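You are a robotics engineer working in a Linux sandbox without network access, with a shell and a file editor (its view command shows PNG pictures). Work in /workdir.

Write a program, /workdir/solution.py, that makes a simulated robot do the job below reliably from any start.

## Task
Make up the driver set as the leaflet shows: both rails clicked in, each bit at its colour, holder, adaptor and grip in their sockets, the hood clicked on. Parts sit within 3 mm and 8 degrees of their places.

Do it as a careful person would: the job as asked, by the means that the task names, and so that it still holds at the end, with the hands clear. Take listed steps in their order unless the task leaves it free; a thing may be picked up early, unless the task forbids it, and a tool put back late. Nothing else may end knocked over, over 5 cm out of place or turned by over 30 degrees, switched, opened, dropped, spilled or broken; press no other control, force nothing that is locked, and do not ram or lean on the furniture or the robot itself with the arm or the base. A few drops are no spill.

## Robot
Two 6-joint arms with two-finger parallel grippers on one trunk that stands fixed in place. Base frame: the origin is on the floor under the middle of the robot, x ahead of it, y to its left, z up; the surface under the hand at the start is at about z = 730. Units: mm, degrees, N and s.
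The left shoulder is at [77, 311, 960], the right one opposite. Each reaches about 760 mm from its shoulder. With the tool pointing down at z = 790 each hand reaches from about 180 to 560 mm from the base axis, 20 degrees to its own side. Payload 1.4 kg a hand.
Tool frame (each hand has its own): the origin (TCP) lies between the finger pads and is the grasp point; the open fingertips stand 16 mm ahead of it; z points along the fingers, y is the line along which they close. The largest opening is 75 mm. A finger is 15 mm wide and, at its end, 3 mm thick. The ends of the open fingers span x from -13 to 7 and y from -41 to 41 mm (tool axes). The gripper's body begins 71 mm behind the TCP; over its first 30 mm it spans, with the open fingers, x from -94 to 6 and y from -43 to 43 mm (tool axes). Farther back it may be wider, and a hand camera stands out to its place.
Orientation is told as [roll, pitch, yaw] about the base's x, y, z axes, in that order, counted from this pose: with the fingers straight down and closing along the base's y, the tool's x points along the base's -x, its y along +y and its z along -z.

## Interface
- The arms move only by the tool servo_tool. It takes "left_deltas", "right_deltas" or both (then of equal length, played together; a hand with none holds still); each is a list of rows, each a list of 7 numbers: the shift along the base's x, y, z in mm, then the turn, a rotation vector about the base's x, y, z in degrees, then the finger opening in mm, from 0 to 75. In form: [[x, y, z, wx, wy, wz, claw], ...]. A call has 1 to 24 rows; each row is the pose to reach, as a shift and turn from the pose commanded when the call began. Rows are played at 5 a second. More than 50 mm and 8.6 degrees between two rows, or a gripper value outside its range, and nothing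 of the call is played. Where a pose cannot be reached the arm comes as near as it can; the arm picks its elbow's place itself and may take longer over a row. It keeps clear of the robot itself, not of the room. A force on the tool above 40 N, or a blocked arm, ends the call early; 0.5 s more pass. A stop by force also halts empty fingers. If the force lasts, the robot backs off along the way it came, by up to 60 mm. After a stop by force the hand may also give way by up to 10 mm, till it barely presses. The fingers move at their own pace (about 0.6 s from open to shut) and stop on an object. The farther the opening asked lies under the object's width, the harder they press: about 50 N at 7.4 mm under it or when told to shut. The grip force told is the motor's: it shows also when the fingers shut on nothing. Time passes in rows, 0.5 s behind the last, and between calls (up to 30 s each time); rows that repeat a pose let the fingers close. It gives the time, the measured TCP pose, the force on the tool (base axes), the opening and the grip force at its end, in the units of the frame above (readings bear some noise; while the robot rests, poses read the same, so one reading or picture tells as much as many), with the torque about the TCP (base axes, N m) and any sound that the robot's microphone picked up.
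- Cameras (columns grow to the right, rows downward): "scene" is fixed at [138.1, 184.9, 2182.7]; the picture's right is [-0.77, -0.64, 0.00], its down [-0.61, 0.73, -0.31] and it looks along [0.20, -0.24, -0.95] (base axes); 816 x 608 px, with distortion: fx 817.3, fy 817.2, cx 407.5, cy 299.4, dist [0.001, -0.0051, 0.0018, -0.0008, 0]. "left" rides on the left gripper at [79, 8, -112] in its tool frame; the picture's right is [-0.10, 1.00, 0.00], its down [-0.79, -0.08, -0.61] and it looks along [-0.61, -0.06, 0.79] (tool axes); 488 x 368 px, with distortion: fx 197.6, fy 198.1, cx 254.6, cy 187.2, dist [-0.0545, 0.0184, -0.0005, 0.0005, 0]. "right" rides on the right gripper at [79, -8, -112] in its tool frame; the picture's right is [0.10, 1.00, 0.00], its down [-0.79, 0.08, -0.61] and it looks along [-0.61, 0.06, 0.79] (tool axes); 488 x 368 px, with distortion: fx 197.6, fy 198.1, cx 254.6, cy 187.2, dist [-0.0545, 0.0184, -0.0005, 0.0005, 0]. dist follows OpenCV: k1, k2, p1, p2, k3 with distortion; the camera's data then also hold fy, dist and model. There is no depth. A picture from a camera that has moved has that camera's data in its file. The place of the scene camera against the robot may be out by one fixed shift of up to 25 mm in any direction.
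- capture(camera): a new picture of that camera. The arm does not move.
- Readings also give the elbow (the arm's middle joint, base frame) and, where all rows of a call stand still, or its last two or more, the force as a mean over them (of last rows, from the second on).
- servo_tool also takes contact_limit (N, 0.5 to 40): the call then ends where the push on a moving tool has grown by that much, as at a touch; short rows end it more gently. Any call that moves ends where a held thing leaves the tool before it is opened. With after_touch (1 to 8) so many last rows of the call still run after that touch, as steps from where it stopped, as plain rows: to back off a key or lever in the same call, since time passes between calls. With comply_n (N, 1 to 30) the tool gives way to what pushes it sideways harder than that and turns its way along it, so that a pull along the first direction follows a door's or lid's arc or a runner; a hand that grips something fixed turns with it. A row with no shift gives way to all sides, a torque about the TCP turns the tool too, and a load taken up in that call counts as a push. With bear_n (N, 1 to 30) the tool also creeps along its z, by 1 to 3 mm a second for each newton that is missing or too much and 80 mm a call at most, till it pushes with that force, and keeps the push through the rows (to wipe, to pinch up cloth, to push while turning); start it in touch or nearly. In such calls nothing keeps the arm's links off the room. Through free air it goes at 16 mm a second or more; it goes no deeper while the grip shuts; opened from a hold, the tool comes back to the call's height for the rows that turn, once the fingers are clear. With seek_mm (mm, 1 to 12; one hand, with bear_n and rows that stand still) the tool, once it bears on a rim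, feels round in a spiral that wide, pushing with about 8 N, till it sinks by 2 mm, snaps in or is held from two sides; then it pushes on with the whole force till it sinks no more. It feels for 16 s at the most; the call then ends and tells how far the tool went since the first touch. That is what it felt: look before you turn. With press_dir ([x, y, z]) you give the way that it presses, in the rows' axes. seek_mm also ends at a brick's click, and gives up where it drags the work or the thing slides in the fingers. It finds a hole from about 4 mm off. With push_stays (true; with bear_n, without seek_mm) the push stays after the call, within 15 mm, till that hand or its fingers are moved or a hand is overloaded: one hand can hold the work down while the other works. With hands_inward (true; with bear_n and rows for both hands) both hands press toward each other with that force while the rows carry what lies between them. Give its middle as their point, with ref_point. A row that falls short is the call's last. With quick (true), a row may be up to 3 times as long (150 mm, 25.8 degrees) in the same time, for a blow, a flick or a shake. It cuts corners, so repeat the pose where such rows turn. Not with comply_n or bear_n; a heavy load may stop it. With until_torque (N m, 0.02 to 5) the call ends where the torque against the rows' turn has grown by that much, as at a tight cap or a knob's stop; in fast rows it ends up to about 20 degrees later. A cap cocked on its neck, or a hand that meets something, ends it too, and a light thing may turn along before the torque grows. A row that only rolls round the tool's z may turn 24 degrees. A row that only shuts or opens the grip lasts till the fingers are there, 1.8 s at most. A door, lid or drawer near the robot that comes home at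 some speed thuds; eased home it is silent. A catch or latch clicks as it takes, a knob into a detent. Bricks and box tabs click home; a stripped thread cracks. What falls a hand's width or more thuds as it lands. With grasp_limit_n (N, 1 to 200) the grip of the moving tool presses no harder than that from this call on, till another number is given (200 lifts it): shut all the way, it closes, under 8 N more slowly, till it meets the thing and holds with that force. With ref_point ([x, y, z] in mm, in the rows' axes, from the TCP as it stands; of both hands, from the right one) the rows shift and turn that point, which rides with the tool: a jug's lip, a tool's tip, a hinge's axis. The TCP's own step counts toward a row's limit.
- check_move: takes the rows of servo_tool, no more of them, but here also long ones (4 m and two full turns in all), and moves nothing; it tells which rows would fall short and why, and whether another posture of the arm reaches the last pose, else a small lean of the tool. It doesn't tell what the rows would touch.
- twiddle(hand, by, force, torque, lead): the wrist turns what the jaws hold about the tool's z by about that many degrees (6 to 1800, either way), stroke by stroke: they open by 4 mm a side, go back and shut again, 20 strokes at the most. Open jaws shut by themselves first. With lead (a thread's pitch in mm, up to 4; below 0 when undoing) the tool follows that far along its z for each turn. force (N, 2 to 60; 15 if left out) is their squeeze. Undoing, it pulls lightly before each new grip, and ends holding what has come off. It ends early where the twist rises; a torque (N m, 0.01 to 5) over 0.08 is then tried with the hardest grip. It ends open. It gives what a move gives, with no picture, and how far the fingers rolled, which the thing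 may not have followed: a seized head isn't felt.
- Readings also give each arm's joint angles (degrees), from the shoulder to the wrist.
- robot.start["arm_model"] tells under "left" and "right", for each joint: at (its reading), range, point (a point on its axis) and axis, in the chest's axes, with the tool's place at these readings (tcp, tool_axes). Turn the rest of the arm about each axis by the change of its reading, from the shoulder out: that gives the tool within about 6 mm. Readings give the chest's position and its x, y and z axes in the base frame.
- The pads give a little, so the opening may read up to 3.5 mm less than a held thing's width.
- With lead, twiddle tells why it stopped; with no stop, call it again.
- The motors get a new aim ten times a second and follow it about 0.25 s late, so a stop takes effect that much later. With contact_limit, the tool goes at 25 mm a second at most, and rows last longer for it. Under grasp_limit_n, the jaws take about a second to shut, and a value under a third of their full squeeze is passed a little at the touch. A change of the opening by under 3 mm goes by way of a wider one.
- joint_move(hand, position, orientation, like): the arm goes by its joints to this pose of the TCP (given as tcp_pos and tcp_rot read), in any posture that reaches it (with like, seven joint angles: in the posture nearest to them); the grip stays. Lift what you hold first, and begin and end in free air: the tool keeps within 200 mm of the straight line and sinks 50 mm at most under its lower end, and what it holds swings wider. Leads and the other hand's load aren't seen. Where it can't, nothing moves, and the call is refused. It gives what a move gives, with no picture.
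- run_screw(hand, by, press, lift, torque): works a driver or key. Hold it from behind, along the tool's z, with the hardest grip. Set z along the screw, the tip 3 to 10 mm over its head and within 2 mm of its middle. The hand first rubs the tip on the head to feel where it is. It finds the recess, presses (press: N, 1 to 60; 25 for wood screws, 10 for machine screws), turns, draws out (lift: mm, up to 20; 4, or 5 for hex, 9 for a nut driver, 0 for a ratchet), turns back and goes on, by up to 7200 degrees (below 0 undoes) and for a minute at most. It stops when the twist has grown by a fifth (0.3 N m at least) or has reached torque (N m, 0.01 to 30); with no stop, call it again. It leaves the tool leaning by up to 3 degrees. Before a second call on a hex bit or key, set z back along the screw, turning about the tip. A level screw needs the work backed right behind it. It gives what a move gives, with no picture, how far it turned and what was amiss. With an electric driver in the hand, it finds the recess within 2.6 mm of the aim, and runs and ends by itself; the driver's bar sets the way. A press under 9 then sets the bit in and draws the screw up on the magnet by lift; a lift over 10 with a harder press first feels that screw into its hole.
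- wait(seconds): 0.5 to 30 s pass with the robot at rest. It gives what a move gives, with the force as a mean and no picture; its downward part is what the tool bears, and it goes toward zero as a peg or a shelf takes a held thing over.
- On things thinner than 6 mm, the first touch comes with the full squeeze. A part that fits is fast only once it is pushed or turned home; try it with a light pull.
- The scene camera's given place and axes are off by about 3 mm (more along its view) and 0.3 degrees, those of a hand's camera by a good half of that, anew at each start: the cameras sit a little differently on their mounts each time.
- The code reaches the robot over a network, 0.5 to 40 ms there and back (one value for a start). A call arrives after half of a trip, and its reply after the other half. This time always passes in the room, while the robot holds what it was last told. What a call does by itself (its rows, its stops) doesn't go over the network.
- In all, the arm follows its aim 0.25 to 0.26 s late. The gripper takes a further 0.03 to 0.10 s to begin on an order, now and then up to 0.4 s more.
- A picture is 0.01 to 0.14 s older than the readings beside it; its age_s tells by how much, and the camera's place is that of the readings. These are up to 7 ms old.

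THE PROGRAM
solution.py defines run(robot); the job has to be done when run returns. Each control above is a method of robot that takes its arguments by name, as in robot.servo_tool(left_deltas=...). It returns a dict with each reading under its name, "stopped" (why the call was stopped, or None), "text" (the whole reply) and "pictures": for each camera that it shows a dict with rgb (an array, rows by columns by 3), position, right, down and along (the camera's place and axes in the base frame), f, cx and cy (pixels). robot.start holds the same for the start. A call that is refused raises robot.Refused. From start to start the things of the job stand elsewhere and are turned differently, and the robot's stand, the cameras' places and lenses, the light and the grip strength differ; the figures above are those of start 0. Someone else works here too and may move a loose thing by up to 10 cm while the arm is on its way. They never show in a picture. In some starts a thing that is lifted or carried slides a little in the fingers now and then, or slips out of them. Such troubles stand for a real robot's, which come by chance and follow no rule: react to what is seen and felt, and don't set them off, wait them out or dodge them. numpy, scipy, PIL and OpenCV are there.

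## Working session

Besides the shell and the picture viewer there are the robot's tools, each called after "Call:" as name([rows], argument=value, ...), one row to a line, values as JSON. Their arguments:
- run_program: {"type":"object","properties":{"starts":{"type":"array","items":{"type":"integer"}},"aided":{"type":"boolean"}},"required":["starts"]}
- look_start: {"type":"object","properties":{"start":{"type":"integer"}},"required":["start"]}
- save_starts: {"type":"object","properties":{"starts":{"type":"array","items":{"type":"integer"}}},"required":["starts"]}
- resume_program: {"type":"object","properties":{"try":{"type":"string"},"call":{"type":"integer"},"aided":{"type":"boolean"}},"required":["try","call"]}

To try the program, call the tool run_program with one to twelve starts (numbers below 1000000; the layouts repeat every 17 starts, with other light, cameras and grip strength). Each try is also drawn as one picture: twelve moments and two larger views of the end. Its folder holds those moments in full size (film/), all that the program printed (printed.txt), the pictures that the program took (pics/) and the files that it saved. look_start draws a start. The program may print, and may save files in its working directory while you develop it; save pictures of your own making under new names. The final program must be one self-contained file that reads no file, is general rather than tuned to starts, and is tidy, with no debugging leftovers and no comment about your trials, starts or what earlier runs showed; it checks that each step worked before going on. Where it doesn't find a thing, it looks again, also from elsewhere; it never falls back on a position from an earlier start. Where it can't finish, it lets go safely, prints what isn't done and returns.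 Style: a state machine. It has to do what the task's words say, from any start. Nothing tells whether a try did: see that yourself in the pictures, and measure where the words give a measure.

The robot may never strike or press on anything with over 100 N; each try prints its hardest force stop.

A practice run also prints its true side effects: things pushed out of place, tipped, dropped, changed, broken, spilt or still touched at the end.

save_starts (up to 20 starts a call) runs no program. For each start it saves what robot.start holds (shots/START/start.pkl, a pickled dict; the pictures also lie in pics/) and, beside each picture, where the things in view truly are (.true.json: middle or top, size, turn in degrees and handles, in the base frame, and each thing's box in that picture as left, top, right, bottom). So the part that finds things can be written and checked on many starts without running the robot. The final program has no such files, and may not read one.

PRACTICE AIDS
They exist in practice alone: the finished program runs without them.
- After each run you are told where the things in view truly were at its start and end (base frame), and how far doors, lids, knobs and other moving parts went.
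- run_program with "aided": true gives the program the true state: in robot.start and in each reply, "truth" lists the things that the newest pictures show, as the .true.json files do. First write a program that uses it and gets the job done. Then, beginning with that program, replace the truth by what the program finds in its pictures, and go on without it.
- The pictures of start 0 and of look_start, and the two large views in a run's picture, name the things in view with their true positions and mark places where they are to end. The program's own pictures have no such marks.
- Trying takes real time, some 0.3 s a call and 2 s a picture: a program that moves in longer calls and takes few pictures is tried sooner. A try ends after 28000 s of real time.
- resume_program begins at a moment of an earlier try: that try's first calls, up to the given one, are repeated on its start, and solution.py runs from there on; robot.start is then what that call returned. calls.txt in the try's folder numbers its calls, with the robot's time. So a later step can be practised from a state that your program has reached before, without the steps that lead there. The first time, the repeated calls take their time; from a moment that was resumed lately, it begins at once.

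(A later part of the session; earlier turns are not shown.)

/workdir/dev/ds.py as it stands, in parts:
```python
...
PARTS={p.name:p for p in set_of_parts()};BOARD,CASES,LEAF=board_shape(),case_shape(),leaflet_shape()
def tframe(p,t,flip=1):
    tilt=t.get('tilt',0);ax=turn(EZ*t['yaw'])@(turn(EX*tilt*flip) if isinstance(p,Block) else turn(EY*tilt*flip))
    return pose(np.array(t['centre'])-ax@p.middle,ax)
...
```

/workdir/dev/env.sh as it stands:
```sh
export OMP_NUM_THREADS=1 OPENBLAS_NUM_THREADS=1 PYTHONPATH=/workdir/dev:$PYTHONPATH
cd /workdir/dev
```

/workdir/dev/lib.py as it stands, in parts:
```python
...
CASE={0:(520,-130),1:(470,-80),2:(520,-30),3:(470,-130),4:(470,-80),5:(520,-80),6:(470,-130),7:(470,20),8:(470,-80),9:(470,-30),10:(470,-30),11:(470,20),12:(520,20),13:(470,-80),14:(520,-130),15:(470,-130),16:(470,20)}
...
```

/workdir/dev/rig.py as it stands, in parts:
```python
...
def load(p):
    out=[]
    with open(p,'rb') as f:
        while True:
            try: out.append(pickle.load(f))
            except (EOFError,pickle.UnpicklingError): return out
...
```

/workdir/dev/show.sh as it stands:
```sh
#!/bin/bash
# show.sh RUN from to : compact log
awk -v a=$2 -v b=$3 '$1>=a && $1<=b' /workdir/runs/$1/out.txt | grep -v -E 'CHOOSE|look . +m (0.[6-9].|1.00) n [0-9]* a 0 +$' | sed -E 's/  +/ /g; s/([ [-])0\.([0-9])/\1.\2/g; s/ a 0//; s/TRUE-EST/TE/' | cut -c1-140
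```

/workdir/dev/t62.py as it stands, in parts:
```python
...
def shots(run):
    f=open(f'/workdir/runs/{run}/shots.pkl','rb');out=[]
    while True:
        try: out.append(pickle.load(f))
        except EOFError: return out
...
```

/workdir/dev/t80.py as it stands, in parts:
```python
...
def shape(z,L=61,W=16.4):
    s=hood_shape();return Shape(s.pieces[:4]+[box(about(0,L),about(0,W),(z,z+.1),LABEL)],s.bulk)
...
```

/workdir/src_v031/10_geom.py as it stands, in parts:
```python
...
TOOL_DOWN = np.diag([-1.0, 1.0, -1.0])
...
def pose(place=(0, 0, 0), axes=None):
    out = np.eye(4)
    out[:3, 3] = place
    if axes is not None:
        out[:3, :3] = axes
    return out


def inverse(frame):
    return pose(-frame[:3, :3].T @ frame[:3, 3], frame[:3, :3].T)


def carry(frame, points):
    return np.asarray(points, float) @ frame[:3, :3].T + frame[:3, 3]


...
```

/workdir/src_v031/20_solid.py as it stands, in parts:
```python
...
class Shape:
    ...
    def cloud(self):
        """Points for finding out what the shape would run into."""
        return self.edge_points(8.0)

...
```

```bash
cd /workdir && grep -n -i "holder" runs/040_start161/out.txt | cut -c1-200 | head -90
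```

```text
35:19 found holder [-35.2 -234.9 27.0] [-0.00 0.00 1.00] 0.78 0.96 False True
170:155 doubt holder 16.50 0.20
175:155 FIND holder right
176:155 SURVEY holder right
180:157 CHOOSE holder right
181:157 SURVEY holder right
185:159 CHOOSE holder right
186:159 SURVEY holder right
190:161 CHOOSE holder right
191:161 SURVEY holder right
193:163 CHOOSE holder right
194:163 SURVEY holder right
196:165 CHOOSE holder right
197:165 SURVEY holder right
199:167 CHOOSE holder right
200:167 SURVEY holder right
202:169 CHOOSE holder right
203:169 SURVEY holder right
205:171 CHOOSE holder right
206:171 SURVEY holder right
208:173 CHOOSE holder right
209:173 SURVEY holder right
211:175 CHOOSE holder right
212:175 SURVEY holder right
215:177 CHOOSE holder right
216:177 SURVEY holder right
218:179 CHOOSE holder right
219:179 SURVEY holder right
221:181 CHOOSE holder right
222:181 SURVEY holder right
224:183 CHOOSE holder right
225:183 SURVEY holder right
227:185 CHOOSE holder right
228:185 SURVEY holder right
230:187 CHOOSE holder right
231:187 SURVEY holder right
233:189 CHOOSE holder right
234:189 SURVEY holder right
236:192 CHOOSE holder right
237:192 SURVEY holder right
239:194 CHOOSE holder right
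240:194 SURVEY holder right
242:196 CHOOSE holder right
243:196 SURVEY holder right
245:198 CHOOSE holder right
246:198 SURVEY holder right
248:200 found holder [-91.3 367.0 6.1] [-1.00 -0.00 0.01] 0.92 0.69 False False
249:200 ends holder 0.37 0.71 0.34 32.55 34.95
250:200 CHOOSE holder right
479:418 doubt holder 23.70 0.26
510:449 FIND holder right
511:449 SURVEY holder right
513:452 CHOOSE holder right
514:452 SURVEY holder right
516:454 CHOOSE holder right
517:454 SURVEY holder right
519:456 CHOOSE holder right
520:456 SURVEY holder right
522:458 found holder [-86.1 363.7 6.2] [-1.00 0.01 0.01] 0.06 0.75 False False
523:458 ends holder 0.42 0.73 0.31 41.85 22.75
524:458 CHOOSE holder right
555:490 APPROACH holder left
558:493 ends holder 0.70 0.56 0.28 26.55 25.75
559:493 GRASP holder left
567:501 RECOVER holder left
568:503 INSPECT holder left
575:506 check holder [-0.78 0.35 -0.67 2.0] 31.15 0.10
585:509 check holder [-0.24 -0.46 0.72 1.40] 27.30 0.14
595:511 check holder [0.05 0.04 0.06 0.02] 25.35 0.11
596:511 CHOOSE holder left
597:511 FIND holder left
598:511 SURVEY holder left
600:514 CHOOSE holder left
601:514 SURVEY holder left
603:516 found holder [-91.1 366.7 6.2] [-1.00 0.01 0.01] 0.63 0.64 False False
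604:516 ends holder 0.47 0.69 0.22 28.60 28.30
605:516 CHOOSE holder left
606:516 APPROACH holder left
609:518 doubt holder 20.50 0.07
610:518 CHOOSE holder left
611:518 FIND holder left
612:518 SURVEY holder left
614:520 CHOOSE holder left
615:520 SURVEY holder left
617:522 CHOOSE holder left
618:522 SURVEY holder left
620:524 found holder [-91.0 365.3 5.8] [-1.00 0.01 -0.00] 0.31 0.71 False False
621:524 ends holder 0.87 0.77 0.37 24.00 26.15
622:524 CHOOSE holder left
623:524 APPROACH holder left
```

```bash
cd /workdir && . dev/env.sh && ./show.sh 040_start161 84 182 | cut -c1-150
```

```text
84 trimmed [-.22 .32 -.28 .07 -.00 .03]
85 floor -11.34 -3.27 [-3.5 -.80 5.2]
86 floor -.12 -3.39 [-1.8 -1.00 6.4]
89 shut 13.30 [-5.5 7.0 18.0]
91 look r m .91 n 433 held .23 TE [.99 3.2 -4.1] tilt 63/64
91 slid rail [-2.8 -.01 -5.3 -.01 10.8 -.00] .23 .47 57.00 48.00
91 lifted 13.00
91 CARRY rail right
91 way 12.92 [-34.0 -340.0 17.3] l33 t-26 [92.2]
94 look r m .92 n 162 held .39 TE [-1.8 -6.0 -8.5] tilt 64/64
94 SET_DOWN rail right
96 look r m .89 n 181 held .42 TE [-1.8 -5.4 -8.4] tilt 64/64
96 align [-.34 -3.4 1.38 -.84 .13 .03] .95
98 trimmed [.02 -.03 .13 -.12 .04 .02]
99 LET_GO rail right
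104 found rail [-43.7 -350.1 8.1] [-.00 -1.00 .00] 1.22 .93 False False
104 face [-.00 -.00 1.00] .70 .02
104 APPROACH rail right
104 pick right l19 t0 False [124.0]
106 doubt rail 79.00 .39
106 GRASP rail right
108 align [.97 -.92 .55 -.04 -.38 -.04] 1.02
110 trimmed [.07 .20 .47 .02 -.05 -.06]
111 shut 13.00 [3.2 7.0 19.1]
113 look r m .95 n 122 held .73 TE [.49 -1.20 -.24] tilt 90/90
113 lifted 13.00
113 CARRY rail right
113 way 11.44 [-34.0 -340.0 .00] l20 t-55 [53.3]
115 look r m .74 n 405 held .72 TE [.26 .13 -.15] tilt 35/35
115 SET_DOWN rail right
116 SETBACK the hand fell short
116 RECOVER rail right
120 look r m .78 n 394 held .65 TE [-.07 .40 -.31] tilt 31/31
120 CARRY rail right
120 way 11.32 [-34.0 -340.0 .00] l19 t-55 [53.6]
122 look r m .77 n 419 held .72 TE [.16 .23 .11] tilt 34/34
122 SET_DOWN rail right
123 SETBACK the hand fell short
123 RECOVER rail right
127 look r m .80 n 410 held .64 TE [.64 -.54 -.11] tilt 32/31
127 CARRY rail right
127 way 11.32 [-34.0 -340.0 .00] l19 t-55 [53.5]
129 look r m .78 n 423 held .72 TE [.87 .04 -.65] tilt 34/34
129 SET_DOWN rail right
131 look r m .57 n 268 held .76 TE [.28 .28 -.45] tilt 33/33
131 align [-2.0 1.20 -9.6 -.49 2.6 .84] 3.34
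139 trimmed [-1.39 .65 -3.5 .33 2.1 -.10]
140 look r m .57 n 266 held .73 TE [1.40 .78 -.58] tilt 32/32
140 align [-6.9 1.9 -11.7 .45 3.7 -1.11] 4.38
148 trimmed [-.90 .18 -2.0 -.11 1.21 -.16]
149 LET_GO rail right
155 doubt holder 16.50 .20
155 found rail [-23.3 -346.5 8.0] [.00 1.00 -.00] 1.33 .91 False False
155 face [-.54 .84 .00] .49 .08
155 face [.00 -.00 1.00] .67 .02
155 FIND holder right
155 SURVEY holder right
157 face [-.54 .84 .00] .54 .06
157 face [.00 -.00 1.00] .80 .01
157 SURVEY holder right
159 face [-.54 .84 .00] .67 .09
159 face [.00 -.00 1.00] .68 .02
159 SURVEY holder right
161 face [-.54 .84 .00] .49 .05
161 face [.00 -.00 1.00] .73 .02
161 SURVEY holder right
163 SURVEY holder right
165 SURVEY holder right
167 SURVEY holder right
169 SURVEY holder right
171 SURVEY holder right
173 SURVEY holder right
175 SURVEY holder right
177 face [.00 -.01 1.00] .65 .01
177 SURVEY holder right
179 SURVEY holder right
181 SURVEY holder right
```

```bash
cd /workdir && cat dev/ds.py | head -40; cat src/50_arm.py
```

```text
from lib import *
from rig import load
import hooks;hooks.S['quiet']=True
TN={'rail':'bit rail','holder':'silver bit holder','adaptor':'gold socket adaptor','grip':'stubby grip','hood':'clear hood'}
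def tname(n): return TN.get(n,n.replace(' bit',' collar bit'))
PARTS={p.name:p for p in set_of_parts()};BOARD,CASES,LEAF=board_shape(),case_shape(),leaflet_shape()
def tframe(p,t,flip=1):
    tilt=t.get('tilt',0);ax=turn(EZ*t['yaw'])@(turn(EX*tilt*flip) if isinstance(p,Block) else turn(EY*tilt*flip))
    return pose(np.array(t['centre'])-ax@p.middle,ax)
def looks(run,only=None):
    C=load(f'/workdir/runs/{run}/calls.pkl');s0=int(run.split('start')[1])%17;known={}
    for c in C:
        for t in c[2].get('truth',[]) or []:
            if 'centre' in t: known[(t['name'],*np.round(t['centre']))]=t
    for s in load(f'/workdir/runs/{run}/shots.pkl'):
        if only and s['n'] not in only: continue
        v=View(C[s['n']][2]['pictures'][s['side']],s['frame'],s['mount']);M=s['fixed'][0]@pose(-np.array(CASE[s0]+(740,)))
        B=[Body(BOARD,s['fixed'][0]),Body(CASES,s['fixed'][1]),Body(LEAF,s['fixed'][2],used=False),Body(finger_shape(s['opening']),np.eye(4),on_hand=True,used=False)]
        K=[Body(PARTS[n].shape,f,None,h,u) for n,f,h,u,_,_ in s['parts']]
        T=[(n,M@tframe(p,t),t) for n,p in PARTS.items() for t in known.values() if t['name']==tname(n)]
        yield s,v,B,K,T
RUNS14=[f'014_start{k}' for k in(4,8,15,0,12,7,14,16)]
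if __name__=='__main__':
    run,ks,sc=sys.argv[1],eval(sys.argv[2]),float(sys.argv[3]);crop=eval(sys.argv[5]) if len(sys.argv)>5 else None;raw=len(sys.argv)>6
    ims=[];L=[]
    for s,v,B,K,T in looks(run,ks):
        if raw: B=[Body(BOARD,pose((0,0,-1e4)))];K=[]
        ims.append(overlay(v,B+K,sc,crop));L.append(s['n'])
    mont(ims,int(sys.argv[4]),1,'/workdir/v/a.png',L)


# ---------------------------------------------------------------------------------------------
# One arm. "tool" is the pose that the motors tell, "true" the pose that the pictures have shown.
# ---------------------------------------------------------------------------------------------

LAG = np.array([0.27, 1.42, 0.72, 0.68, 0.72, 0.68])        # how far friction holds each joint back
DROOP = np.array([0.0, 0.2, 0.05, 0.0, 0.0, 0.0])           # where in that band gravity leaves it
TRAIL = np.array([0.0, 0.0, 0.0, 0.5, 0.5, 0.5])            # by how many rows the wrist is later than the arm
STICTION = np.array([0.5, 0.6, 0.35, 0.2, 0.1, 0.1])        # what a tap needs beyond the lag to move a joint
TAP_GAIN = np.array([2.0, 1.5, 2.0, 2.5, 3.3, 3.3])         # and beyond that for each degree of the step
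JERK = np.array([0.11, 0.15, 0.2, 0.08, 0.05, 0.05])        # how uncertain that step is
SPRING = np.array([70.0, 70.0, 70.0, 10.0, 10.0, 10.0])     # the joints' stiffness, N m per radian
WIDE_OPEN, FULL_SQUEEZE, SLIPPING_SQUEEZE, LIGHT_SQUEEZE = 75.0, 200, 1, 2
Pace = collections.namedtuple("Pace", "most gather shed")   # a row's length, and how fast that grows and shrinks
CROSSING, RISING, SINKING, CREEPING = Pace(1, 0.4, 0.16), Pace(0.6, 0.045, 0.3), Pace(0.6, 0.2, 0.035), Pace(0.07, 0, 0)


class Setback(Exception):
    """A step did not go as planned."""


class Sag:
    """Learns from pictures how far the hand truly is from its readings, posture by posture."""

    STEADY = np.array([0.8, 1.0, 1.2, 2.0, 1.8, 1.8]) ** 2
    CHANGING = np.array([0.25, 0.5, 0.6, 0.9, 0.7, 0.5]) ** 2
    SLACK = np.array([0.15, 0.1, 0.1, 0.2, 0.1, 0.1]) ** 2
    SHIFT = np.diag([12.0, 12.0, 4.0, 0.0, 0.0, 0.0]) ** 2
    FRAME = np.diag([3.0, 3.0, 3.0, 0.3, 0.3, 0.3]) ** 2
    SPAN = np.array([45.0, 35.0, 45.0, 45.0, 40.0, 70.0])

    def __init__(self, chain):
        self.chain = chain
        self.travel = 0.0
        self.looks = []
        self.shift = np.zeros(3)            # the part of the error that no posture changes

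    def site(self, angles, travel):
        return angles[None], self.chain.rates(angles)[None], np.array([travel])

    def likeness(self, these, those):
        (qa, ja, ta), (qb, jb, tb) = these, those
        near = np.exp(-0.5 * np.sum(((qa[:, None] - qb) / self.SPAN) ** 2, axis=2))[..., None]
        recent = np.exp(-np.abs(ta[:, None] - tb) / 4.0)[..., None]
        joints = self.STEADY + near * self.CHANGING + recent * self.SLACK
        blocks = np.einsum("aij,abj,bkj->aibk", ja, joints, jb)
        blocks += (0.5 + 0.5 * near[:, None]) * self.FRAME[None, :, None, :] + self.SHIFT[None, :, None, :]
        return blocks.reshape(6 * len(qa), 6 * len(qb))

    def learn(self, angles, error, spread):
        if len(self.looks) >= 45:
            older = self.sites[0][:-3] / self.SPAN
            gaps = np.linalg.norm(older[:, None] - older, axis=2) + 99 * np.tri(len(older))
            del self.looks[gaps.min(1).argmin()]
        self.looks.append((self.site(angles, self.travel), error, spread))
        sites, errors, spreads = zip(*self.looks)
        self.sites = [np.concatenate(column) for column in zip(*sites)]
        self.inverse = np.linalg.inv(self.likeness(self.sites, self.sites) + block_diag(*spreads))
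        self.weights = self.inverse @ np.concatenate(errors)
        self.shift = ((self.SHIFT + 0.75 * self.FRAME) @ self.weights.reshape(-1, 6).sum(0))[:3]

    def expect(self, angles, travel=0.0):
        """The likely error at these angles, reached after that much more travel, and its covariance."""
        here = self.site(angles, self.travel + travel)
        own = self.likeness(here, here)
        if not self.looks:
            return np.zeros(6), own
        shared = self.likeness(here, self.sites)
        return shared @ self.weights, own - shared @ self.inverse @ shared.T


class Arm:
    def __init__(self, robot, side):
        self.robot, self.side = robot, side
        self.chain = Chain(robot.start, side)
        self.sag = Sag(self.chain)
        self.angles, self.heard = self.chain.zero, ""
        self.take(robot.start)
        self.command, self.claw = self.angles, min(self.opening, WIDE_OPEN)
        self.bias, self.stickier = np.zeros(6), np.zeros((3, 6))
        self.mount = inverse(self.tool) @ camera_pose(robot.start["pictures"][side])
        self.mount_match, self.adrift, self.parked, self.load = 0.0, False, False, None

    def take(self, reply):
        rot = Rotation.from_euler("xyz", reply[self.side + "_tcp_rot"], degrees=True).as_matrix()
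        self.note(pose(reply[self.side + "_tcp_pos"], rot @ TOOL_DOWN),
                  np.array(reply[self.side + "_joint angles"])[JOINTS])
        self.opening = reply[self.side + "_opening"]
        self.heard += str(reply.get("heard", ""))
        self.force = np.array(reply[self.side + "_contact_force"])  #D

    def note(self, tool, rough):
        """Sharpens the rounded joint angles with the tool's pose."""
        rates = self.chain.rates(rough)
        angles = rough + np.linalg.solve(rates.T @ rates + np.eye(6),
                                         rates.T @ step_between(self.chain.forward(rough), tool))
        self.sag.travel += np.abs(angles - self.angles).max()
        self.angles, self.tool = angles, self.chain.forward(angles)
        self.true = nudged(self.tool, self.sag.expect(angles)[0])

    def solve(self, frames):
        """Rough joint angles for true poses, and the room that they leave."""
        return self.chain.solve(shifted(frames, -self.sag.shift))

    def angles_for(self, frame):
        """The joint readings at which the hand truly has this pose. At the end of the wrist's range it turns away."""
        angles = self.solve(frame)[0]
        for _ in range(4):
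            error = self.sag.expect(angles, np.abs(angles - self.angles).max())[0]
            free, bound = self.chain.forward(np.array([angles, angles.clip(self.chain.low + 1, self.chain.high - 1)]))
            frame = nudged(frame, step_between(free, bound) * (0, 0, 0, 1, 1, 1))
            angles = self.chain.solve(nudged(frame, -error))[0]
        return angles

    def send(self, commands, claws=None, **options):
        """Plays joint commands, with more rows put between any two that lie too far apart."""
        claws = np.broadcast_to(self.claw if claws is None else claws, len(commands)).clip(0, WIDE_OPEN)
        rows = [(self.command, self.claw)]
        for command, claw in zip(np.clip(commands, self.chain.low + 0.3, self.chain.high - 0.3), claws):
            step = step_between(*self.chain.forward(np.array([rows[-1][0], command])))
            count = int(max(length(step[:3]) / 46, length(step[3:]) / 8.0)) + 1
            rows += [(between, float(claw)) for between in np.linspace(rows[-1][0], command, count + 1)[1:]]
        for first in range(1, len(rows), 24):
            some, aim = rows[first:first + 24], self.chain.forward(self.command)
            deltas = [step_between(aim, self.chain.forward(command)).tolist() + [claw] for command, claw in some]
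            reply = self.robot.servo_tool(**{self.side + "_deltas": deltas}, **options)
            self.take(reply)
            self.command, self.claw = some[-1]
            if reply["stopped"]:
                self.command, self.bias, self.adrift = self.angles, np.zeros(6), True
                raise Setback(reply["stopped"])

    def rows_along(self, path, pace):
        """Commands for a path of joint angles: paced, and set ahead of each joint by its friction."""
        path = np.array([self.angles] + list(path))
        frames = self.chain.forward(path)
        steps = np.array([step_between(a, b) for a, b in zip(frames, frames[1:])])
        cost = np.hypot(np.linalg.norm(steps[:, :3], axis=1) / 42, np.linalg.norm(steps[:, 3:], axis=1) / 7.5)
        along, marks = np.r_[0, np.cumsum(cost + 1e-6)], [0]
        while marks[-1] < along[-1]:
            count = np.arange(np.count_nonzero(marks) + 1)
            marks = np.cumsum(np.minimum(pace.most, 0.07 + np.minimum(pace.gather * count, pace.shed * count[::-1])))
        marks = marks * along[-1] / marks[-1]
        wanted = np.array([np.interp(marks, along, column) for column in path.T]).T
        lead, rows = np.clip(self.command - self.bias - self.angles + DROOP, -LAG, LAG), []
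        for before, angles, after in zip(np.vstack([path[0], wanted]), wanted, np.vstack([wanted[1:], wanted[-1]])):
            lead = np.clip(lead + 8 * (angles - before), -LAG, LAG)
            rows.append(angles + lead - DROOP + TRAIL * (after - angles))
        return rows

    def line(self, start, goal):
        """Joint angles along the straight line between two postures."""
        first, last = self.chain.forward(np.array([start, goal]))
        step = step_between(first, last)
        shares = np.linspace(0, 1, int(length(step[:3]) / 10 + length(step[3:]) / 3) + 2)
        return list(self.chain.solve([nudged(first, step * share) for share in shares])[0][1:])

    def move(self, frames, pace, claw=None):
        """Takes the hand along straight lines through these true poses."""
        path = [self.angles]
        for frame in frames:
            path += self.line(path[-1], self.angles_for(frame))
        rows = self.rows_along(path[1:], pace)
        self.bias, self.parked = np.zeros(6), False
        self.send(rows + [rows[-1], 0.3 * rows[-1] + 0.7 * (path[-1] - DROOP)], claw)
        if length(step_between(self.tool, self.chain.forward(path[-1]))[:3]) > 18:
            self.adrift = True
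            raise Setback("the hand fell short")

    def tap(self, step):
        """Turns joints by small steps: a short jolt frees each, and for a longer step a pull follows it."""
        way, size, start = np.sign(step).astype(int), np.abs(step), self.angles
        lag = LAG + self.stickier[way, range(6)]
        rest = np.where(way, start + step - DROOP, self.command)
        jolt = np.where(way, start - DROOP + way * (lag + STICTION + TAP_GAIN * np.minimum(size, 0.35)), rest)
        pull = rest + way * lag * (size > 0.45)
        self.send([jolt] + [pull, pull] * int(size.max() > 0.45) + [rest])
        short = np.clip(size - way * (self.angles - start), -0.3, 0.3)
        self.stickier[way, range(6)] = np.clip(lag - LAG + short, -0.6, 0.9)

    def trim(self, point, wish, weights, near):
        """Makes a small step (shift of a point on the tool, turn) by those joints that can make it most exactly.
        Tells how much of it is left."""
        rates, start = weights @ self.chain.rates(self.angles, point - self.sag.shift), self.angles
        for _ in range(8):
            left, best = weights @ wish - rates @ (self.angles - start), (np.inf, None)
            for chosen in itertools.product((0.0, 1.0), repeat=6):
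                some = rates * chosen
                step = np.linalg.solve(some.T @ some + 0.02 * np.eye(6), some.T @ left)
                cost = np.sum((some @ step - left) ** 2) + np.sum((some * JERK) ** 2)
                best = min(best, (cost, step * (np.abs(step) > 0.03)), key=lambda pair: pair[0])
            if left @ left - best[0] < near ** 2:
                break
            self.tap(best[1])
        log("  trimmed", weights @ wish - rates @ (self.angles - start))  #D
        return length(weights @ wish - rates @ (self.angles - start))

    def swing(self, point):
        """How a point of the tool moves for a degree of the shoulder alone."""
        return self.chain.rates(self.angles, point - self.sag.shift)[:3, 1]

    def dip(self, point, depth):
        """Lowers a point by the shoulder alone, so that it keeps to its arc however the joints stick."""
        rows = self.rows_along([self.angles - np.eye(6)[1] * depth / self.swing(point)[2]], CREEPING)
        self.send(rows + rows[-1:] * 2)

    def press(self, point, step, force, claw=None):
        """Moves a point of the tool by a step (shift, turn about it) while it pushes down with this force."""
        goal = nudged(pose(point), np.asarray(step, float)) @ pose(-point) @ self.true
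        target = self.angles + self.solve(goal)[0] - self.solve(self.true)[0]
        rates = np.degrees(self.chain.rates(self.angles, point - self.sag.shift)[2]) / 1000
        bias = np.degrees(-force * rates / SPRING)
        rows = self.rows_along(self.line(self.angles, target), CREEPING)
        rows += [rows[-1]] * 2
        shares = np.minimum(np.arange(1, len(rows) + 1) / (len(rows) - 1), 1)[:, None]
        rows, self.bias = rows + self.bias + shares * (bias - self.bias), bias
        self.send(rows, None if claw is None else np.interp(range(len(rows)), (0, len(rows) - 2), (self.claw, claw)))

    def relax(self):
        self.bias = np.zeros(6)
        self.send([self.angles])

    def set_claw(self, claw, squeeze=FULL_SQUEEZE):
        self.send([self.command], claw, grasp_limit_n=squeeze)

    def reset_aim(self, frame):
        """Goes to a pose in free air by a call that makes the commanded pose known again."""
        command = np.clip(self.angles_for(frame), self.chain.low + 2, self.chain.high - 2) - DROOP
        aim = self.chain.forward(command)
        rot = Rotation.from_matrix(aim[:3, :3] @ TOOL_DOWN).as_euler("xyz", degrees=True)
        self.take(self.robot.joint_move(hand=self.side, position=aim[:3, 3].tolist(), orientation=rot.tolist(),
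                                        like=np.insert(command, 2, 0).tolist()))
        self.command, self.bias, self.adrift = command, np.zeros(6), False

    def picture(self):
        """A view from the hand's camera, at the pose that is expected and with the play that this has."""
        reply = self.robot.capture(camera=self.side)
        picture = reply["pictures"][self.side]
        self.heard += str(reply.get("heard", ""))
        view = View(picture, self.true, self.mount)
        view.play = np.linalg.inv(2 * self.sag.expect(self.angles)[1] + np.diag([0.5, 0.5, 0.5, 0.2, 0.2, 0.2]) ** 2)
        return view

    def learn(self, view):
        """Takes in what the picture itself, without the expectation, tells of the hand's pose."""
        weight = np.linalg.inv(view.spread)
        spread = np.linalg.inv(weight - view.play + stiffness([30, 30, 30, 10, 10, 10]))
        error = step_between(self.tool, self.true) + spread @ weight @ step_between(self.true, view.frame)
        self.sag.learn(self.angles, error, spread + np.diag([0.05, 0.05, 0.05, 0.02, 0.02, 0.02]) ** 2)
        self.true = view.frame
```

```bash
cd /workdir && . dev/env.sh && python3 ds.py 040_start161 '[113,115,131,140,155,157]' 1.3 3 && grep -n "holder" runs/040_start161/out.txt | grep -E "found|doubt" | cut -c1-150 | head -30; python3 - <<'E'
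from rig import load
C=load('/workdir/runs/040_start161/calls.pkl')
last=None
for n,c in enumerate(C):
    for t in c[2].get('truth',[]) or []:
        if t['name']=='silver bit holder':
            k=(tuple(round(x) for x in t['centre']),round(t['yaw']),round(t.get('tilt',0)))
            if k!=last: print(n,c[0],k); last=k
for n in range(114,150):
    r=C[n][2]; print(n,C[n][0],r.get('right_tcp_pos'),r.get('right_contact_force'),r.get('stopped'),r.get('heard'))
E
```

```text
0 start ((435, -315, 767), -90, 0)
116 servo_tool ((438, -317, 767), -82, 9)
117 joint_move ((437, -316, 767), -79, 7)
123 servo_tool ((439, -317, 767), -63, 12)
124 joint_move ((438, -317, 767), -62, 11)
125 servo_tool ((438, -317, 767), -61, 11)
126 servo_tool ((438, -317, 767), -61, 10)
130 servo_tool ((439, -317, 767), -61, 15)
132 servo_tool ((440, -317, 767), -61, 15)
136 servo_tool ((440, -317, 767), -62, 16)
138 servo_tool ((440, -317, 767), -62, 15)
139 servo_tool ((440, -317, 768), -62, 16)
142 servo_tool ((440, -317, 768), -61, 16)
144 servo_tool ((440, -318, 768), -61, 16)
145 servo_tool ((440, -317, 768), -62, 15)
146 servo_tool ((440, -317, 768), -61, 16)
148 servo_tool ((441, -318, 768), -61, 16)
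149 servo_tool ((441, -318, 768), -62, 18)
150 servo_tool ((441, -318, 769), -61, 17)
151 servo_tool ((441, -318, 769), -62, 17)
152 servo_tool ((441, -318, 769), -60, 16)
153 servo_tool ((440, -318, 770), -60, 14)
154 servo_tool ((439, -317, 767), -61, 10)
114 servo_tool [421.2, -406.3, 840.3] [0.4, -0.3, 0.1] None None
115 capture None None None None
116 servo_tool [431.9, -411.6, 783.6] [-3.6, -0.2, 6.2] None None
117 joint_move [431.8, -412.1, 784.9] [1.0, -0.2, -3.6] None None
118 servo_tool [431.7, -412.3, 785.0] [-0.4, 0.2, -3.6] None None
119 servo_tool [430.8, -413.0, 849.0] [-0.9, -0.3, 0.3] None None
120 capture None None None None
121 servo_tool [425.6, -409.1, 846.7] [0.2, -0.8, -1.9] None None
122 capture None None None None
123 servo_tool [433.4, -411.1, 782.3] [-4.3, -0.7, 6.7] None None
124 joint_move [433.7, -411.7, 784.0] [0.3, 0.4, -2.6] None None
125 servo_tool [433.7, -411.6, 784.1] [0.3, -0.2, -4.3] None None
126 servo_tool [434.3, -410.8, 850.9] [-0.3, -0.5, 0.3] None None
127 capture None None None None
128 servo_tool [424.9, -410.0, 847.6] [2.2, -0.1, -2.5] None None
129 capture None None None None
130 servo_tool [425.3, -409.1, 775.2] [-9.1, -0.5, 9.7] None None
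131 capture None None None None
132 servo_tool [425.9, -409.8, 775.8] [-9.1, -0.2, 9.1] None None
133 servo_tool [426.6, -410.4, 776.6] [-8.9, 1.3, 9.3] None None
134 servo_tool [427.5, -410.5, 777.2] [-9.5, 0.9, 4.9] None None
135 servo_tool [428.0, -410.8, 777.5] [-8.5, 2.0, 6.1] None None
136 servo_tool [428.6, -410.3, 776.7] [-9.8, 0.2, 7.9] None None
137 servo_tool [428.6, -410.2, 776.7] [-9.3, 0.7, 7.0] None None
138 servo_tool [428.5, -410.7, 776.7] [-9.1, 1.0, 5.4] None None
139 servo_tool [429.6, -410.9, 777.3] [-9.5, 0.6, 5.6] None None
140 capture None None None None
141 servo_tool [429.2, -410.6, 777.2] [-8.3, -0.5, 4.1] None None
142 servo_tool [429.7, -410.7, 776.4] [-10.6, 0.7, 6.2] None None
143 servo_tool [429.3, -410.2, 775.3] [-7.7, -0.2, 5.0] None None
144 servo_tool [427.8, -411.0, 772.7] [-7.5, -0.2, 3.3] None None
145 servo_tool [428.3, -409.9, 772.0] [-7.0, 0.3, 3.5] None None
146 servo_tool [428.5, -409.6, 772.0] [-7.0, -0.1, 3.4] None None
147 servo_tool [428.4, -409.9, 771.8] [-6.2, 0.4, 4.4] None None
148 servo_tool [427.6, -410.2, 772.4] [-6.5, -1.0, 2.9] None None
149 servo_tool [429.7, -410.7, 770.7] [-9.5, 0.9, 12.0] None Nonegrep: runs/040_start161/out.txt: No such file or directory
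```

View /workdir/v/a.png

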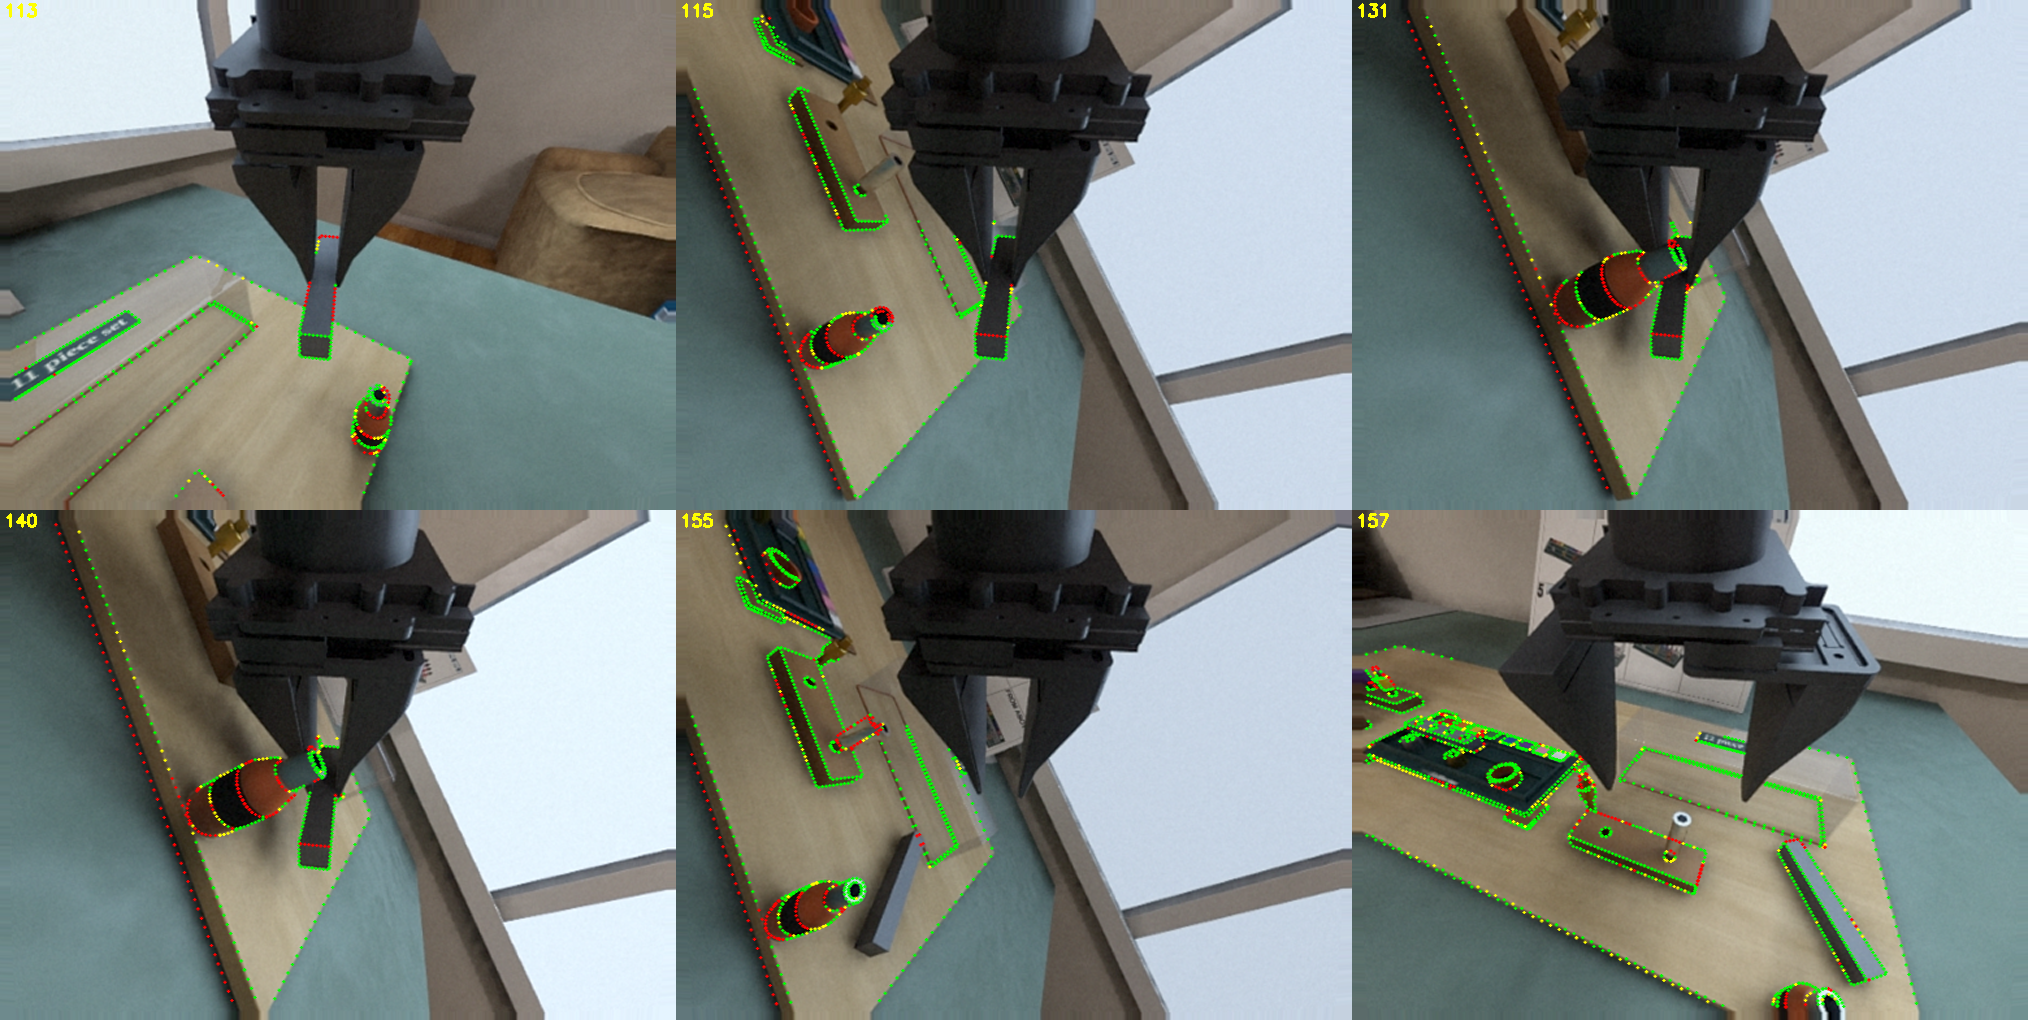

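```bash
cd /workdir && cat src/32_relief.py; cat src/25_parts.py
```

```text
# ---------------------------------------------------------------------------------------------
# Free room: a map of heights, and the hand as a cloud of points.
# ---------------------------------------------------------------------------------------------

TIP, TIP_HALF, TIP_THICK = 16.2, 7.3, 3.5   # a fingertip: ahead of the TCP, half its width, its thickness
TRUNK = 200.0, 850.0                        # how far forward and how high the robot's stand is kept clear
MARGINS = ((1, 0.2), (3, 2.5), (9, 8.0), (20, 18.0))        # grades of clearance: sideways, upward


class Relief:
    """How high things stand around the board, as it is and widened by each grade of clearance."""

    def __init__(self, board, bodies):
        self.corner = np.r_[board.frame[:2, 3] - (400, 750), 0]
        self.height = np.full((850, 1500), board.frame[2, 3] - BOARD_THICK, np.float32)
        self.height[:max(int(TRUNK[0] - self.corner[0]), 0)] = TRUNK[1]
        for body in bodies:
            for piece in body.shape.bulk:
                self.add(piece, shifted(body.frame, -self.corner))
        grown, done, self.grades = self.height, 0, []
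        for sideways, upward in MARGINS:
            size = (2 * (sideways - done) + 1,) * 2
            grown = cv2.dilate(grown, cv2.getStructuringElement(cv2.MORPH_ELLIPSE if sideways < 10 else 0, size))
            self.grades.append(grown + np.float32(upward))
            done = sideways
        self.grades = np.array(self.grades)

    def add(self, piece, frame):
        corners = carry(frame, piece.corners)
        low = np.clip(np.floor(corners[:, :2].min(0)), 0, self.height.shape).astype(int)
        high = np.clip(np.ceil(corners[:, :2].max(0)) + 1, 0, self.height.shape).astype(int)
        if (high <= low).any():
            return
        covered = np.zeros(high - low, np.uint8)
        cv2.fillConvexPoly(covered, cv2.convexHull(np.int32((corners[:, 1::-1] - low[::-1]) * 8)), 1, cv2.LINE_8, 3)
        x, y = np.ogrid[low[0]:high[0], low[1]:high[1]]
        top = np.full(covered.shape, corners[:, 2].max())
        for normal, offset in zip(piece.normals @ frame[:3, :3].T, piece.offsets):
            if normal[2] > 0.3:
                top = np.minimum(top, (offset + normal @ frame[:3, 3] - normal[0] * x - normal[1] * y) / normal[2])
        patch = self.height[low[0]:high[0], low[1]:high[1]]
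        np.maximum(patch, top, out=patch, where=covered > 0, casting="unsafe")

    def cells(self, points):
        at = np.clip(points[..., :2] - np.float32(self.corner[:2] - 0.5), 0, np.float32(self.height.shape) - 1)
        return at[..., 0].astype(np.int32), at[..., 1].astype(np.int32)

    def under(self, points):
        return self.height[self.cells(points)]

    def touches(self, points, grade):
        """Which points lack the clearance of their grade."""
        return points[..., 2] < self.grades[(grade, *self.cells(points))]

    def laid(self, part, frame):
        """The pose in which a part comes to rest from this one, lowered and tipped."""
        points, centre = carry(frame, part.shape.skin), carry(frame, part.middle)
        points = points[points[:, 2] < min(centre[2], points[:, 2].min() + 12)]
        rise, to_x, to_y = linprog([1, 0, 0], -np.c_[np.ones(len(points)), points[:, :2] - centre[:2]],
                                   points[:, 2] - self.under(points), bounds=[(None, None), (-0.5, 0.5), (-0.5, 0.5)]).x
        return nudged(pose(centre), np.r_[0, 0, rise, np.degrees([to_y, -to_x, 0])]) @ pose(-centre) @ frame


def hand_cloud():
    """Points on the shut hand, how each moves with the opening, and the grade of clearance it needs."""
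    points, sides, grades = [], [], []
    depths = -44.5, -12.2, 0, 10, TIP
    fars, thicks = (-60, -28.3, -17, -8.5, -TIP_HALF), (21.3, 7.3, 5, 3.6, TIP_THICK)
    for side, z in itertools.product((1, -1), (TIP, 12, 7, 2, -4, -12, -22, -33, -44.5)):
        far, thick = np.interp(z, depths, fars), np.interp(z, depths, thicks)
        across = np.linspace(TIP_HALF, far, 4 if z > 0 else 5)
        ring = [(x, side * thick, z) for x in across] + [(x, 0, z) for x in across[[0, -1]]]
        points, sides, grades = points + ring, sides + [side / 2] * len(ring), grades + [int(z < -5)] * len(ring)
    body = [(x, y, z) for x, y, z in lattice(np.linspace(-94, 8, 6), np.linspace(-46, 46, 5), (-64, -100))
            if abs(y) > 40 or abs(x + 43) > 45]
    body += [(50 * np.cos(a) - 44, 50 * np.sin(a), z) for a, z in lattice(np.arange(8) * np.pi / 4, (-140, -190, -240))]
    body += [(79, 0, -112) + turn(-EY * 37.6) @ corner for corner in lattice((-17, 17), (-25, 0, 25), (-22, 3))]
    body += [(25, 0, -145), (55, 0, -135)]
    return (np.float32(points + body), np.float32(np.outer(sides + [0] * len(body), EY)),
            np.array(grades + [2] * len(body)))


HAND, HAND_SPREAD, HAND_GRADES = hand_cloud()


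def hand_at(tools, openings):
    """The hand's cloud at each of these poses and openings."""
    return carry_each(tools, HAND + np.float32(openings).reshape(-1, 1, 1) * HAND_SPREAD)


def upward(tool):
    """The way out of a grasp: as steep as can be in the plane of the pads."""
    return unit(EZ - tool[2, 1] * tool[:3, 1])


def opened(tools, gap):
    """Where a hand with sloping jaws has to be so that its lower finger stays put as they open."""
    return shifted(tools, gap * np.clip(tools[..., 2:3, 1] / 0.25, -1, 1) * tools[..., :3, 1])


# ---------------------------------------------------------------------------------------------
# The things of the job. The board's and the case's origin is under the middle of the case, with
# the colour patches toward +x; a part's origin is the middle of its foot.
# ---------------------------------------------------------------------------------------------

WOOD, BROWN, BROWN_SIDE = (175, 145, 95), (120, 85, 54), (70, 43, 21)
TEAL, TEAL_SIDE, DARK, STEEL, LABEL = (25, 41, 42), (15, 24, 22), (18, 17, 16), (42, 34, 26), (52, 72, 76)
UNKNOWN = (78, 100, 92)                     # taken for whatever no model covers: the table's colour
COLOURS = {"red": ((171, 38, 38), (110, 17, 12)), "orange": ((219, 110, 45), (142, 58, 14)),       # top, side
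           "yellow": ((224, 188, 36), (158, 120, 14)), "green": ((45, 108, 45), (39, 86, 32)),
           "blue": ((34, 68, 135), (27, 46, 90)), "purple": ((83, 49, 115), (52, 27, 63)),
           "pink": ((215, 126, 143), (155, 80, 90)), "white": ((225, 222, 205), (180, 172, 150))}
BIT_PLACES = dict(zip(COLOURS, (80.0, 58.0, 36.0, 14.0, -14.0, -36.0, -58.0, -80.0)))
RACK_HOLES = [(x, y) for x in (-20, 40) for y in (180, 220, 260, 300)]
STAND_HOLES = [(-35, -180), (-35, -235)]
BOARD_X, BOARD_Y, BOARD_THICK = (-100, 180), (-400, 400), 10.0
PLATE, RAIL_X, SOCKET_X, LIP_X = 5.9, 7.0, -16.5, -5.0


def spot(width, height, at=(0, 0), trust=1.0):
    """A round hole, as it looks from above."""
    return rod(width, (height, height + 0.05), DARK, None, at, trust)


def board_shape():
    pieces = [box(BOARD_X, BOARD_Y, (-BOARD_THICK, 0), WOOD, (120, 90, 50), 2.0),
              box(about(-87, 14), about(333.5, 107), (0, 0.05), (205, 200, 190)),
              box(about(-35, 28), about(-207.5, 105), (0, 13.9), BROWN, BROWN_SIDE)]
    pieces += [box(about(x, 28), about(240, 170), (0, 13.9), BROWN, BROWN_SIDE) for x in (-20, 40)]
    pieces += [spot(8.5, 13.9, at) for at in RACK_HOLES + STAND_HOLES]
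    for a, b in itertools.product((1, -1), repeat=2):
        pieces += [box(sorted((a * 50, a * 25)), sorted((b * 113, b * 105)), (0, 3.2), BROWN, BROWN_SIDE),
                   box(sorted((a * 50, a * 42)), sorted((b * 113, b * 88)), (0, 3.2), BROWN, BROWN_SIDE)]
    return Shape(pieces)


def case_shape():
    pieces = [box(about(0, 82), about(0, 208), (0, PLATE), TEAL, TEAL_SIDE)]
    pieces += [box(about(34.1, 13.2), about(y, 17.3), (PLATE, PLATE + 0.05), COLOURS[name][0])
               for name, y in BIT_PLACES.items()]
    for y, top, side in ((60, (170, 170, 170), (35, 50, 52)), (0, (160, 135, 45), (35, 42, 20))):
        at = (SOCKET_X, y)
        pieces += [rod(15, (PLATE, 17.9), side, None, at, 0), rod(15, (17.9, 18.9), top, side, at),
                   hexagon(7, (18.9, 18.95), DARK, None, at)]
    at, top, side = (SOCKET_X, -60.1), (190, 90, 55), (120, 50, 28)
    pieces += [rod(25.3, (PLATE, 15.5), top, side, at, 0.3), rod(25.3, (15.5, 17.5), top, side, at),
               rod(21.2, (17.5, 17.55), (95, 38, 20), None, at)]
    walls = [((-32, -30), (-97.5, 97.5), 12.1), ((20, 22), (-97.5, 97.5), 12.1), ((-32, 22), (95.5, 97.5), 12.1),
             ((-32, 22), (-97.5, -95.5), 12.1), ((-3.4, -1.4), (-93, 93), 11), ((15.4, 17.4), (-93, 93), 11)]
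    pieces += [box(x, y, (PLATE, top), TEAL, (19, 36, 41), 0.3) for x, y, top in walls]
    return Shape(pieces)


def rail_shape():
    holes = [hexagon(8, (14, 14.05), (25, 25, 27), None, (x, 0), corner=30) for x in (-33, -11, 11, 33)]
    return Shape([box(about(0, 88), about(0, 16), (0, 14), (98, 101, 101), (56, 53, 48))] + holes)


def bit_shape(colours):
    return Shape([rod(6.9, (0, 23), (120, 118, 115), STEEL, trust=0.6), rod(11.9, (23, 37.7), *colours),
                  rod((6.6, 4.5), (37.7, 49.5), (75, 68, 58), trust=0.1)])


def held_bit_shape(colours):
    """Between the fingers its top is in shade and its shank mirrors the board."""
    return Shape([rod(6.9, (0, 23), (88, 78, 62), trust=0.4), rod(11.9, (23, 37.7), (42, 38, 38), colours[1]),
                  rod((6.6, 4.5), (37.7, 49.5), DARK, trust=0.3)])


def holder_shape():
    """Its body mirrors what is around it; the shank and the hole in its top show best."""
    return Shape([rod(6.9, (0, 22), (120, 118, 115), (50, 38, 24)),
                  rod(12, (22, 53), (190, 190, 190), (127, 105, 73), trust=0.15),
                  rod(12, (53, 54), (225, 220, 205), (127, 105, 73), trust=0.4), spot(7.2, 54, trust=1.5)])


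def adaptor_shape():
    return Shape([rod(7, (0, 21.7), (160, 130, 45), (98, 62, 12)),
                  rod(12.8, (21.7, 34.9), (160, 130, 45), (105, 69, 13)),
                  rod(7.2, (34.9, 45), (180, 155, 65), (103, 66, 11), trust=0.1)])


def grip_shape():
    orange = (125, 51, 23)
    return Shape([rod((17, 20.3), (0, 5), orange), rod(20.3, (5, 13), orange), rod(20.6, (13, 25), (18, 16, 15)),
                  rod(20.3, (25, 28), orange), rod((20.3, 14.5), (28, 37), orange),
                  rod(10.9, (37, 50), (150, 165, 185), (55, 60, 58)), spot(7, 50)])


def hood_shape():
    """The clear walls hardly show; its red rim and its label do."""
    red, rim = (150, 70, 50), (0, 1.7)
    return Shape([box((-101, 101), (-29.7, -27.7), rim, red), box((-101, 101), (27.7, 29.7), rim, red),
                  box((-101, -99), (-29.7, 29.7), rim, red), box((99, 101), (-29.7, 29.7), rim, red),
                  box(about(0, 61), about(0, 16.4), (60.8, 60.9), LABEL)],
                 [box(about(x, 25), about(0, 58), (0, 60), DARK) for x in np.arange(-87.5, 88, 25)])


def leaflet_shape():
    """The sloping sheet; its origin is the middle of its lower edge."""
    sheet, stand = (Piece(*([(x, y, z) for x, z in ((0, 0), (148, 261), (149, 261), (back, 0))] for y in (-212, 212)),
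                          (215, 210, 195)) for back in (1, 149))
    return Shape([sheet], [stand])


def finger_shape(opening):
    """The fingers as the hand's camera sees them, and a mask over the gripper's body."""
    grey = (52, 52, 54)
    pieces = [box((-100, 12), about(0, max(96, opening + 60)), (-135, -44), grey, None, 0)]
    for s in (1, -1):
        rings = [[(near, s * (opening / 2 + inner), z), (near, s * (opening / 2 + outer), z),
                  (far, s * (opening / 2 + outer), z), (far, s * (opening / 2 + inner), z)]
                 for z, near, far, inner, outer in ((14.1, 7.6, -4.3, -0.4, 2.5), (-12.2, 7.3, -28.3, 0.2, 7.3),
                                                    (-44.5, 6.7, -60, 1.0, 21.3))]
        pieces += [Piece(rings[0], rings[1], grey), Piece(rings[1], rings[2], grey)]
    return Shape(pieces)
```

```bash
cd /workdir && . dev/env.sh && cat > t89.py <<'E'
from ds import *
from scipy.spatial.transform import Rotation
run='040_start161'
C=load(f'/workdir/runs/{run}/calls.pkl')
S={s['n']:s for s in load(f'/workdir/runs/{run}/shots.pkl')}
def tool(n):
    r=C[n][2];rot=Rotation.from_euler('xyz',r['right_tcp_rot'],degrees=True).as_matrix()
    return pose(r['right_tcp_pos'],rot@TOOL_DOWN)
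def last_tool(n):
    while 'right_tcp_pos' not in C[n][2]: n-=1
    return tool(n)
H=PARTS['holder']
print(H.shape.cloud.min(0),H.shape.cloud.max(0),H.middle)
for n,k in ((115,116),(122,123),(129,130),(131,131),(140,140),(140,149)):
    s=S[n];M=s['fixed'][0]@pose(-np.array(CASE[161%17]+(740,)))
    err=s['frame']@inverse(last_tool(n))
    T=err@last_tool(k)
    for t in C[k][2].get('truth',[]):
        if t['name']=='silver bit holder':
            for flip in (1,-1):
                f=M@tframe(H,t,flip); print(n,k,flip,'top in tool',np.round(carry(inverse(T)@f,(0,0,H.shape.cloud[:,2].max())),1),'top',np.round(carry(f,(0,0,H.shape.cloud[:,2].max())),1))
    print('  up in tool',np.round(T[2,:3],2), [p[0] for p in s['parts']])
    h=[p for p in s['parts'] if p[0]=='holder']
    if h: print('  est top in tool',np.round(carry(inverse(T)@h[0][1],(0,0,H.shape.cloud[:,2].max())),1))
E
python3 t89.py
```

```text
[-6.08 -6.08  0.  ] [ 6.08  6.08 54.  ] [ 0.  0. 27.]
115 116 1 top in tool [-70.7  29.2 -49.8] top [ 426.3 -310.1  793.7]
115 116 -1 top in tool [-75.8  33.4 -55.1] top [ 425.1 -301.8  793.7]
  up in tool [-0.23 -0.86 -0.46] ['rail', 'red bit', 'orange bit', 'yellow bit', 'green bit', 'blue bit', 'purple bit', 'pink bit', 'white bit', 'holder', 'adaptor', 'grip', 'hood', 'rail']
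  est top in tool [-73.   32.7 -56.1]
122 123 1 top in tool [-70.1  27.6 -46.3] top [ 429.3 -311.   793.4]
122 123 -1 top in tool [-73.8  33.5 -55.1] top [ 424.2 -301.   793.4]
  up in tool [-0.24 -0.85 -0.47] ['rail', 'red bit', 'orange bit', 'yellow bit', 'green bit', 'blue bit', 'purple bit', 'pink bit', 'white bit', 'holder', 'adaptor', 'grip', 'hood', 'rail']
  est top in tool [-71.3  31.5 -54.2]
129 130 1 top in tool [-75.3  18.2 -41.8] top [ 430.1 -312.1  793.1]
129 130 -1 top in tool [-79.4  25.8 -52.8] top [ 423.3 -299.8  793.1]
  up in tool [-0.22 -0.84 -0.5 ] ['rail', 'red bit', 'orange bit', 'yellow bit', 'green bit', 'blue bit', 'purple bit', 'pink bit', 'white bit', 'holder', 'adaptor', 'grip', 'hood', 'rail']
  est top in tool [-77.1  22.8 -50.7]
131 131 1 top in tool [-76.1  21.9 -43. ] top [ 430.1 -312.1  793.1]
131 131 -1 top in tool [-80.2  29.5 -54. ] top [ 423.3 -299.8  793.1]
  up in tool [-0.22 -0.84 -0.5 ] ['rail', 'red bit', 'orange bit', 'yellow bit', 'green bit', 'blue bit', 'purple bit', 'pink bit', 'white bit', 'holder', 'adaptor', 'grip', 'hood', 'rail']
  est top in tool [-77.9  26.5 -52. ]
140 140 1 top in tool [-75.9  21.2 -42.9] top [ 431.2 -312.5  794. ]
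140 140 -1 top in tool [-81.   29.1 -54.4] top [ 424.2 -299.4  794. ]
  up in tool [-0.22 -0.85 -0.48] ['rail', 'red bit', 'orange bit', 'yellow bit', 'green bit', 'blue bit', 'purple bit', 'pink bit', 'white bit', 'holder', 'adaptor', 'grip', 'hood', 'rail']
  est top in tool [-77.5  26.8 -52.4]
140 149 1 top in tool [-76.9  15.5 -43. ] top [ 432.6 -314.3  793.7]
140 149 -1 top in tool [-82.7  24.4 -55.9] top [ 424.8 -299.6  793.7]
  up in tool [-0.24 -0.85 -0.48] ['rail', 'red bit', 'orange bit', 'yellow bit', 'green bit', 'blue bit', 'purple bit', 'pink bit', 'white bit', 'holder', 'adaptor', 'grip', 'hood', 'rail']
  est top in tool [-79.   22.1 -54.6]
```

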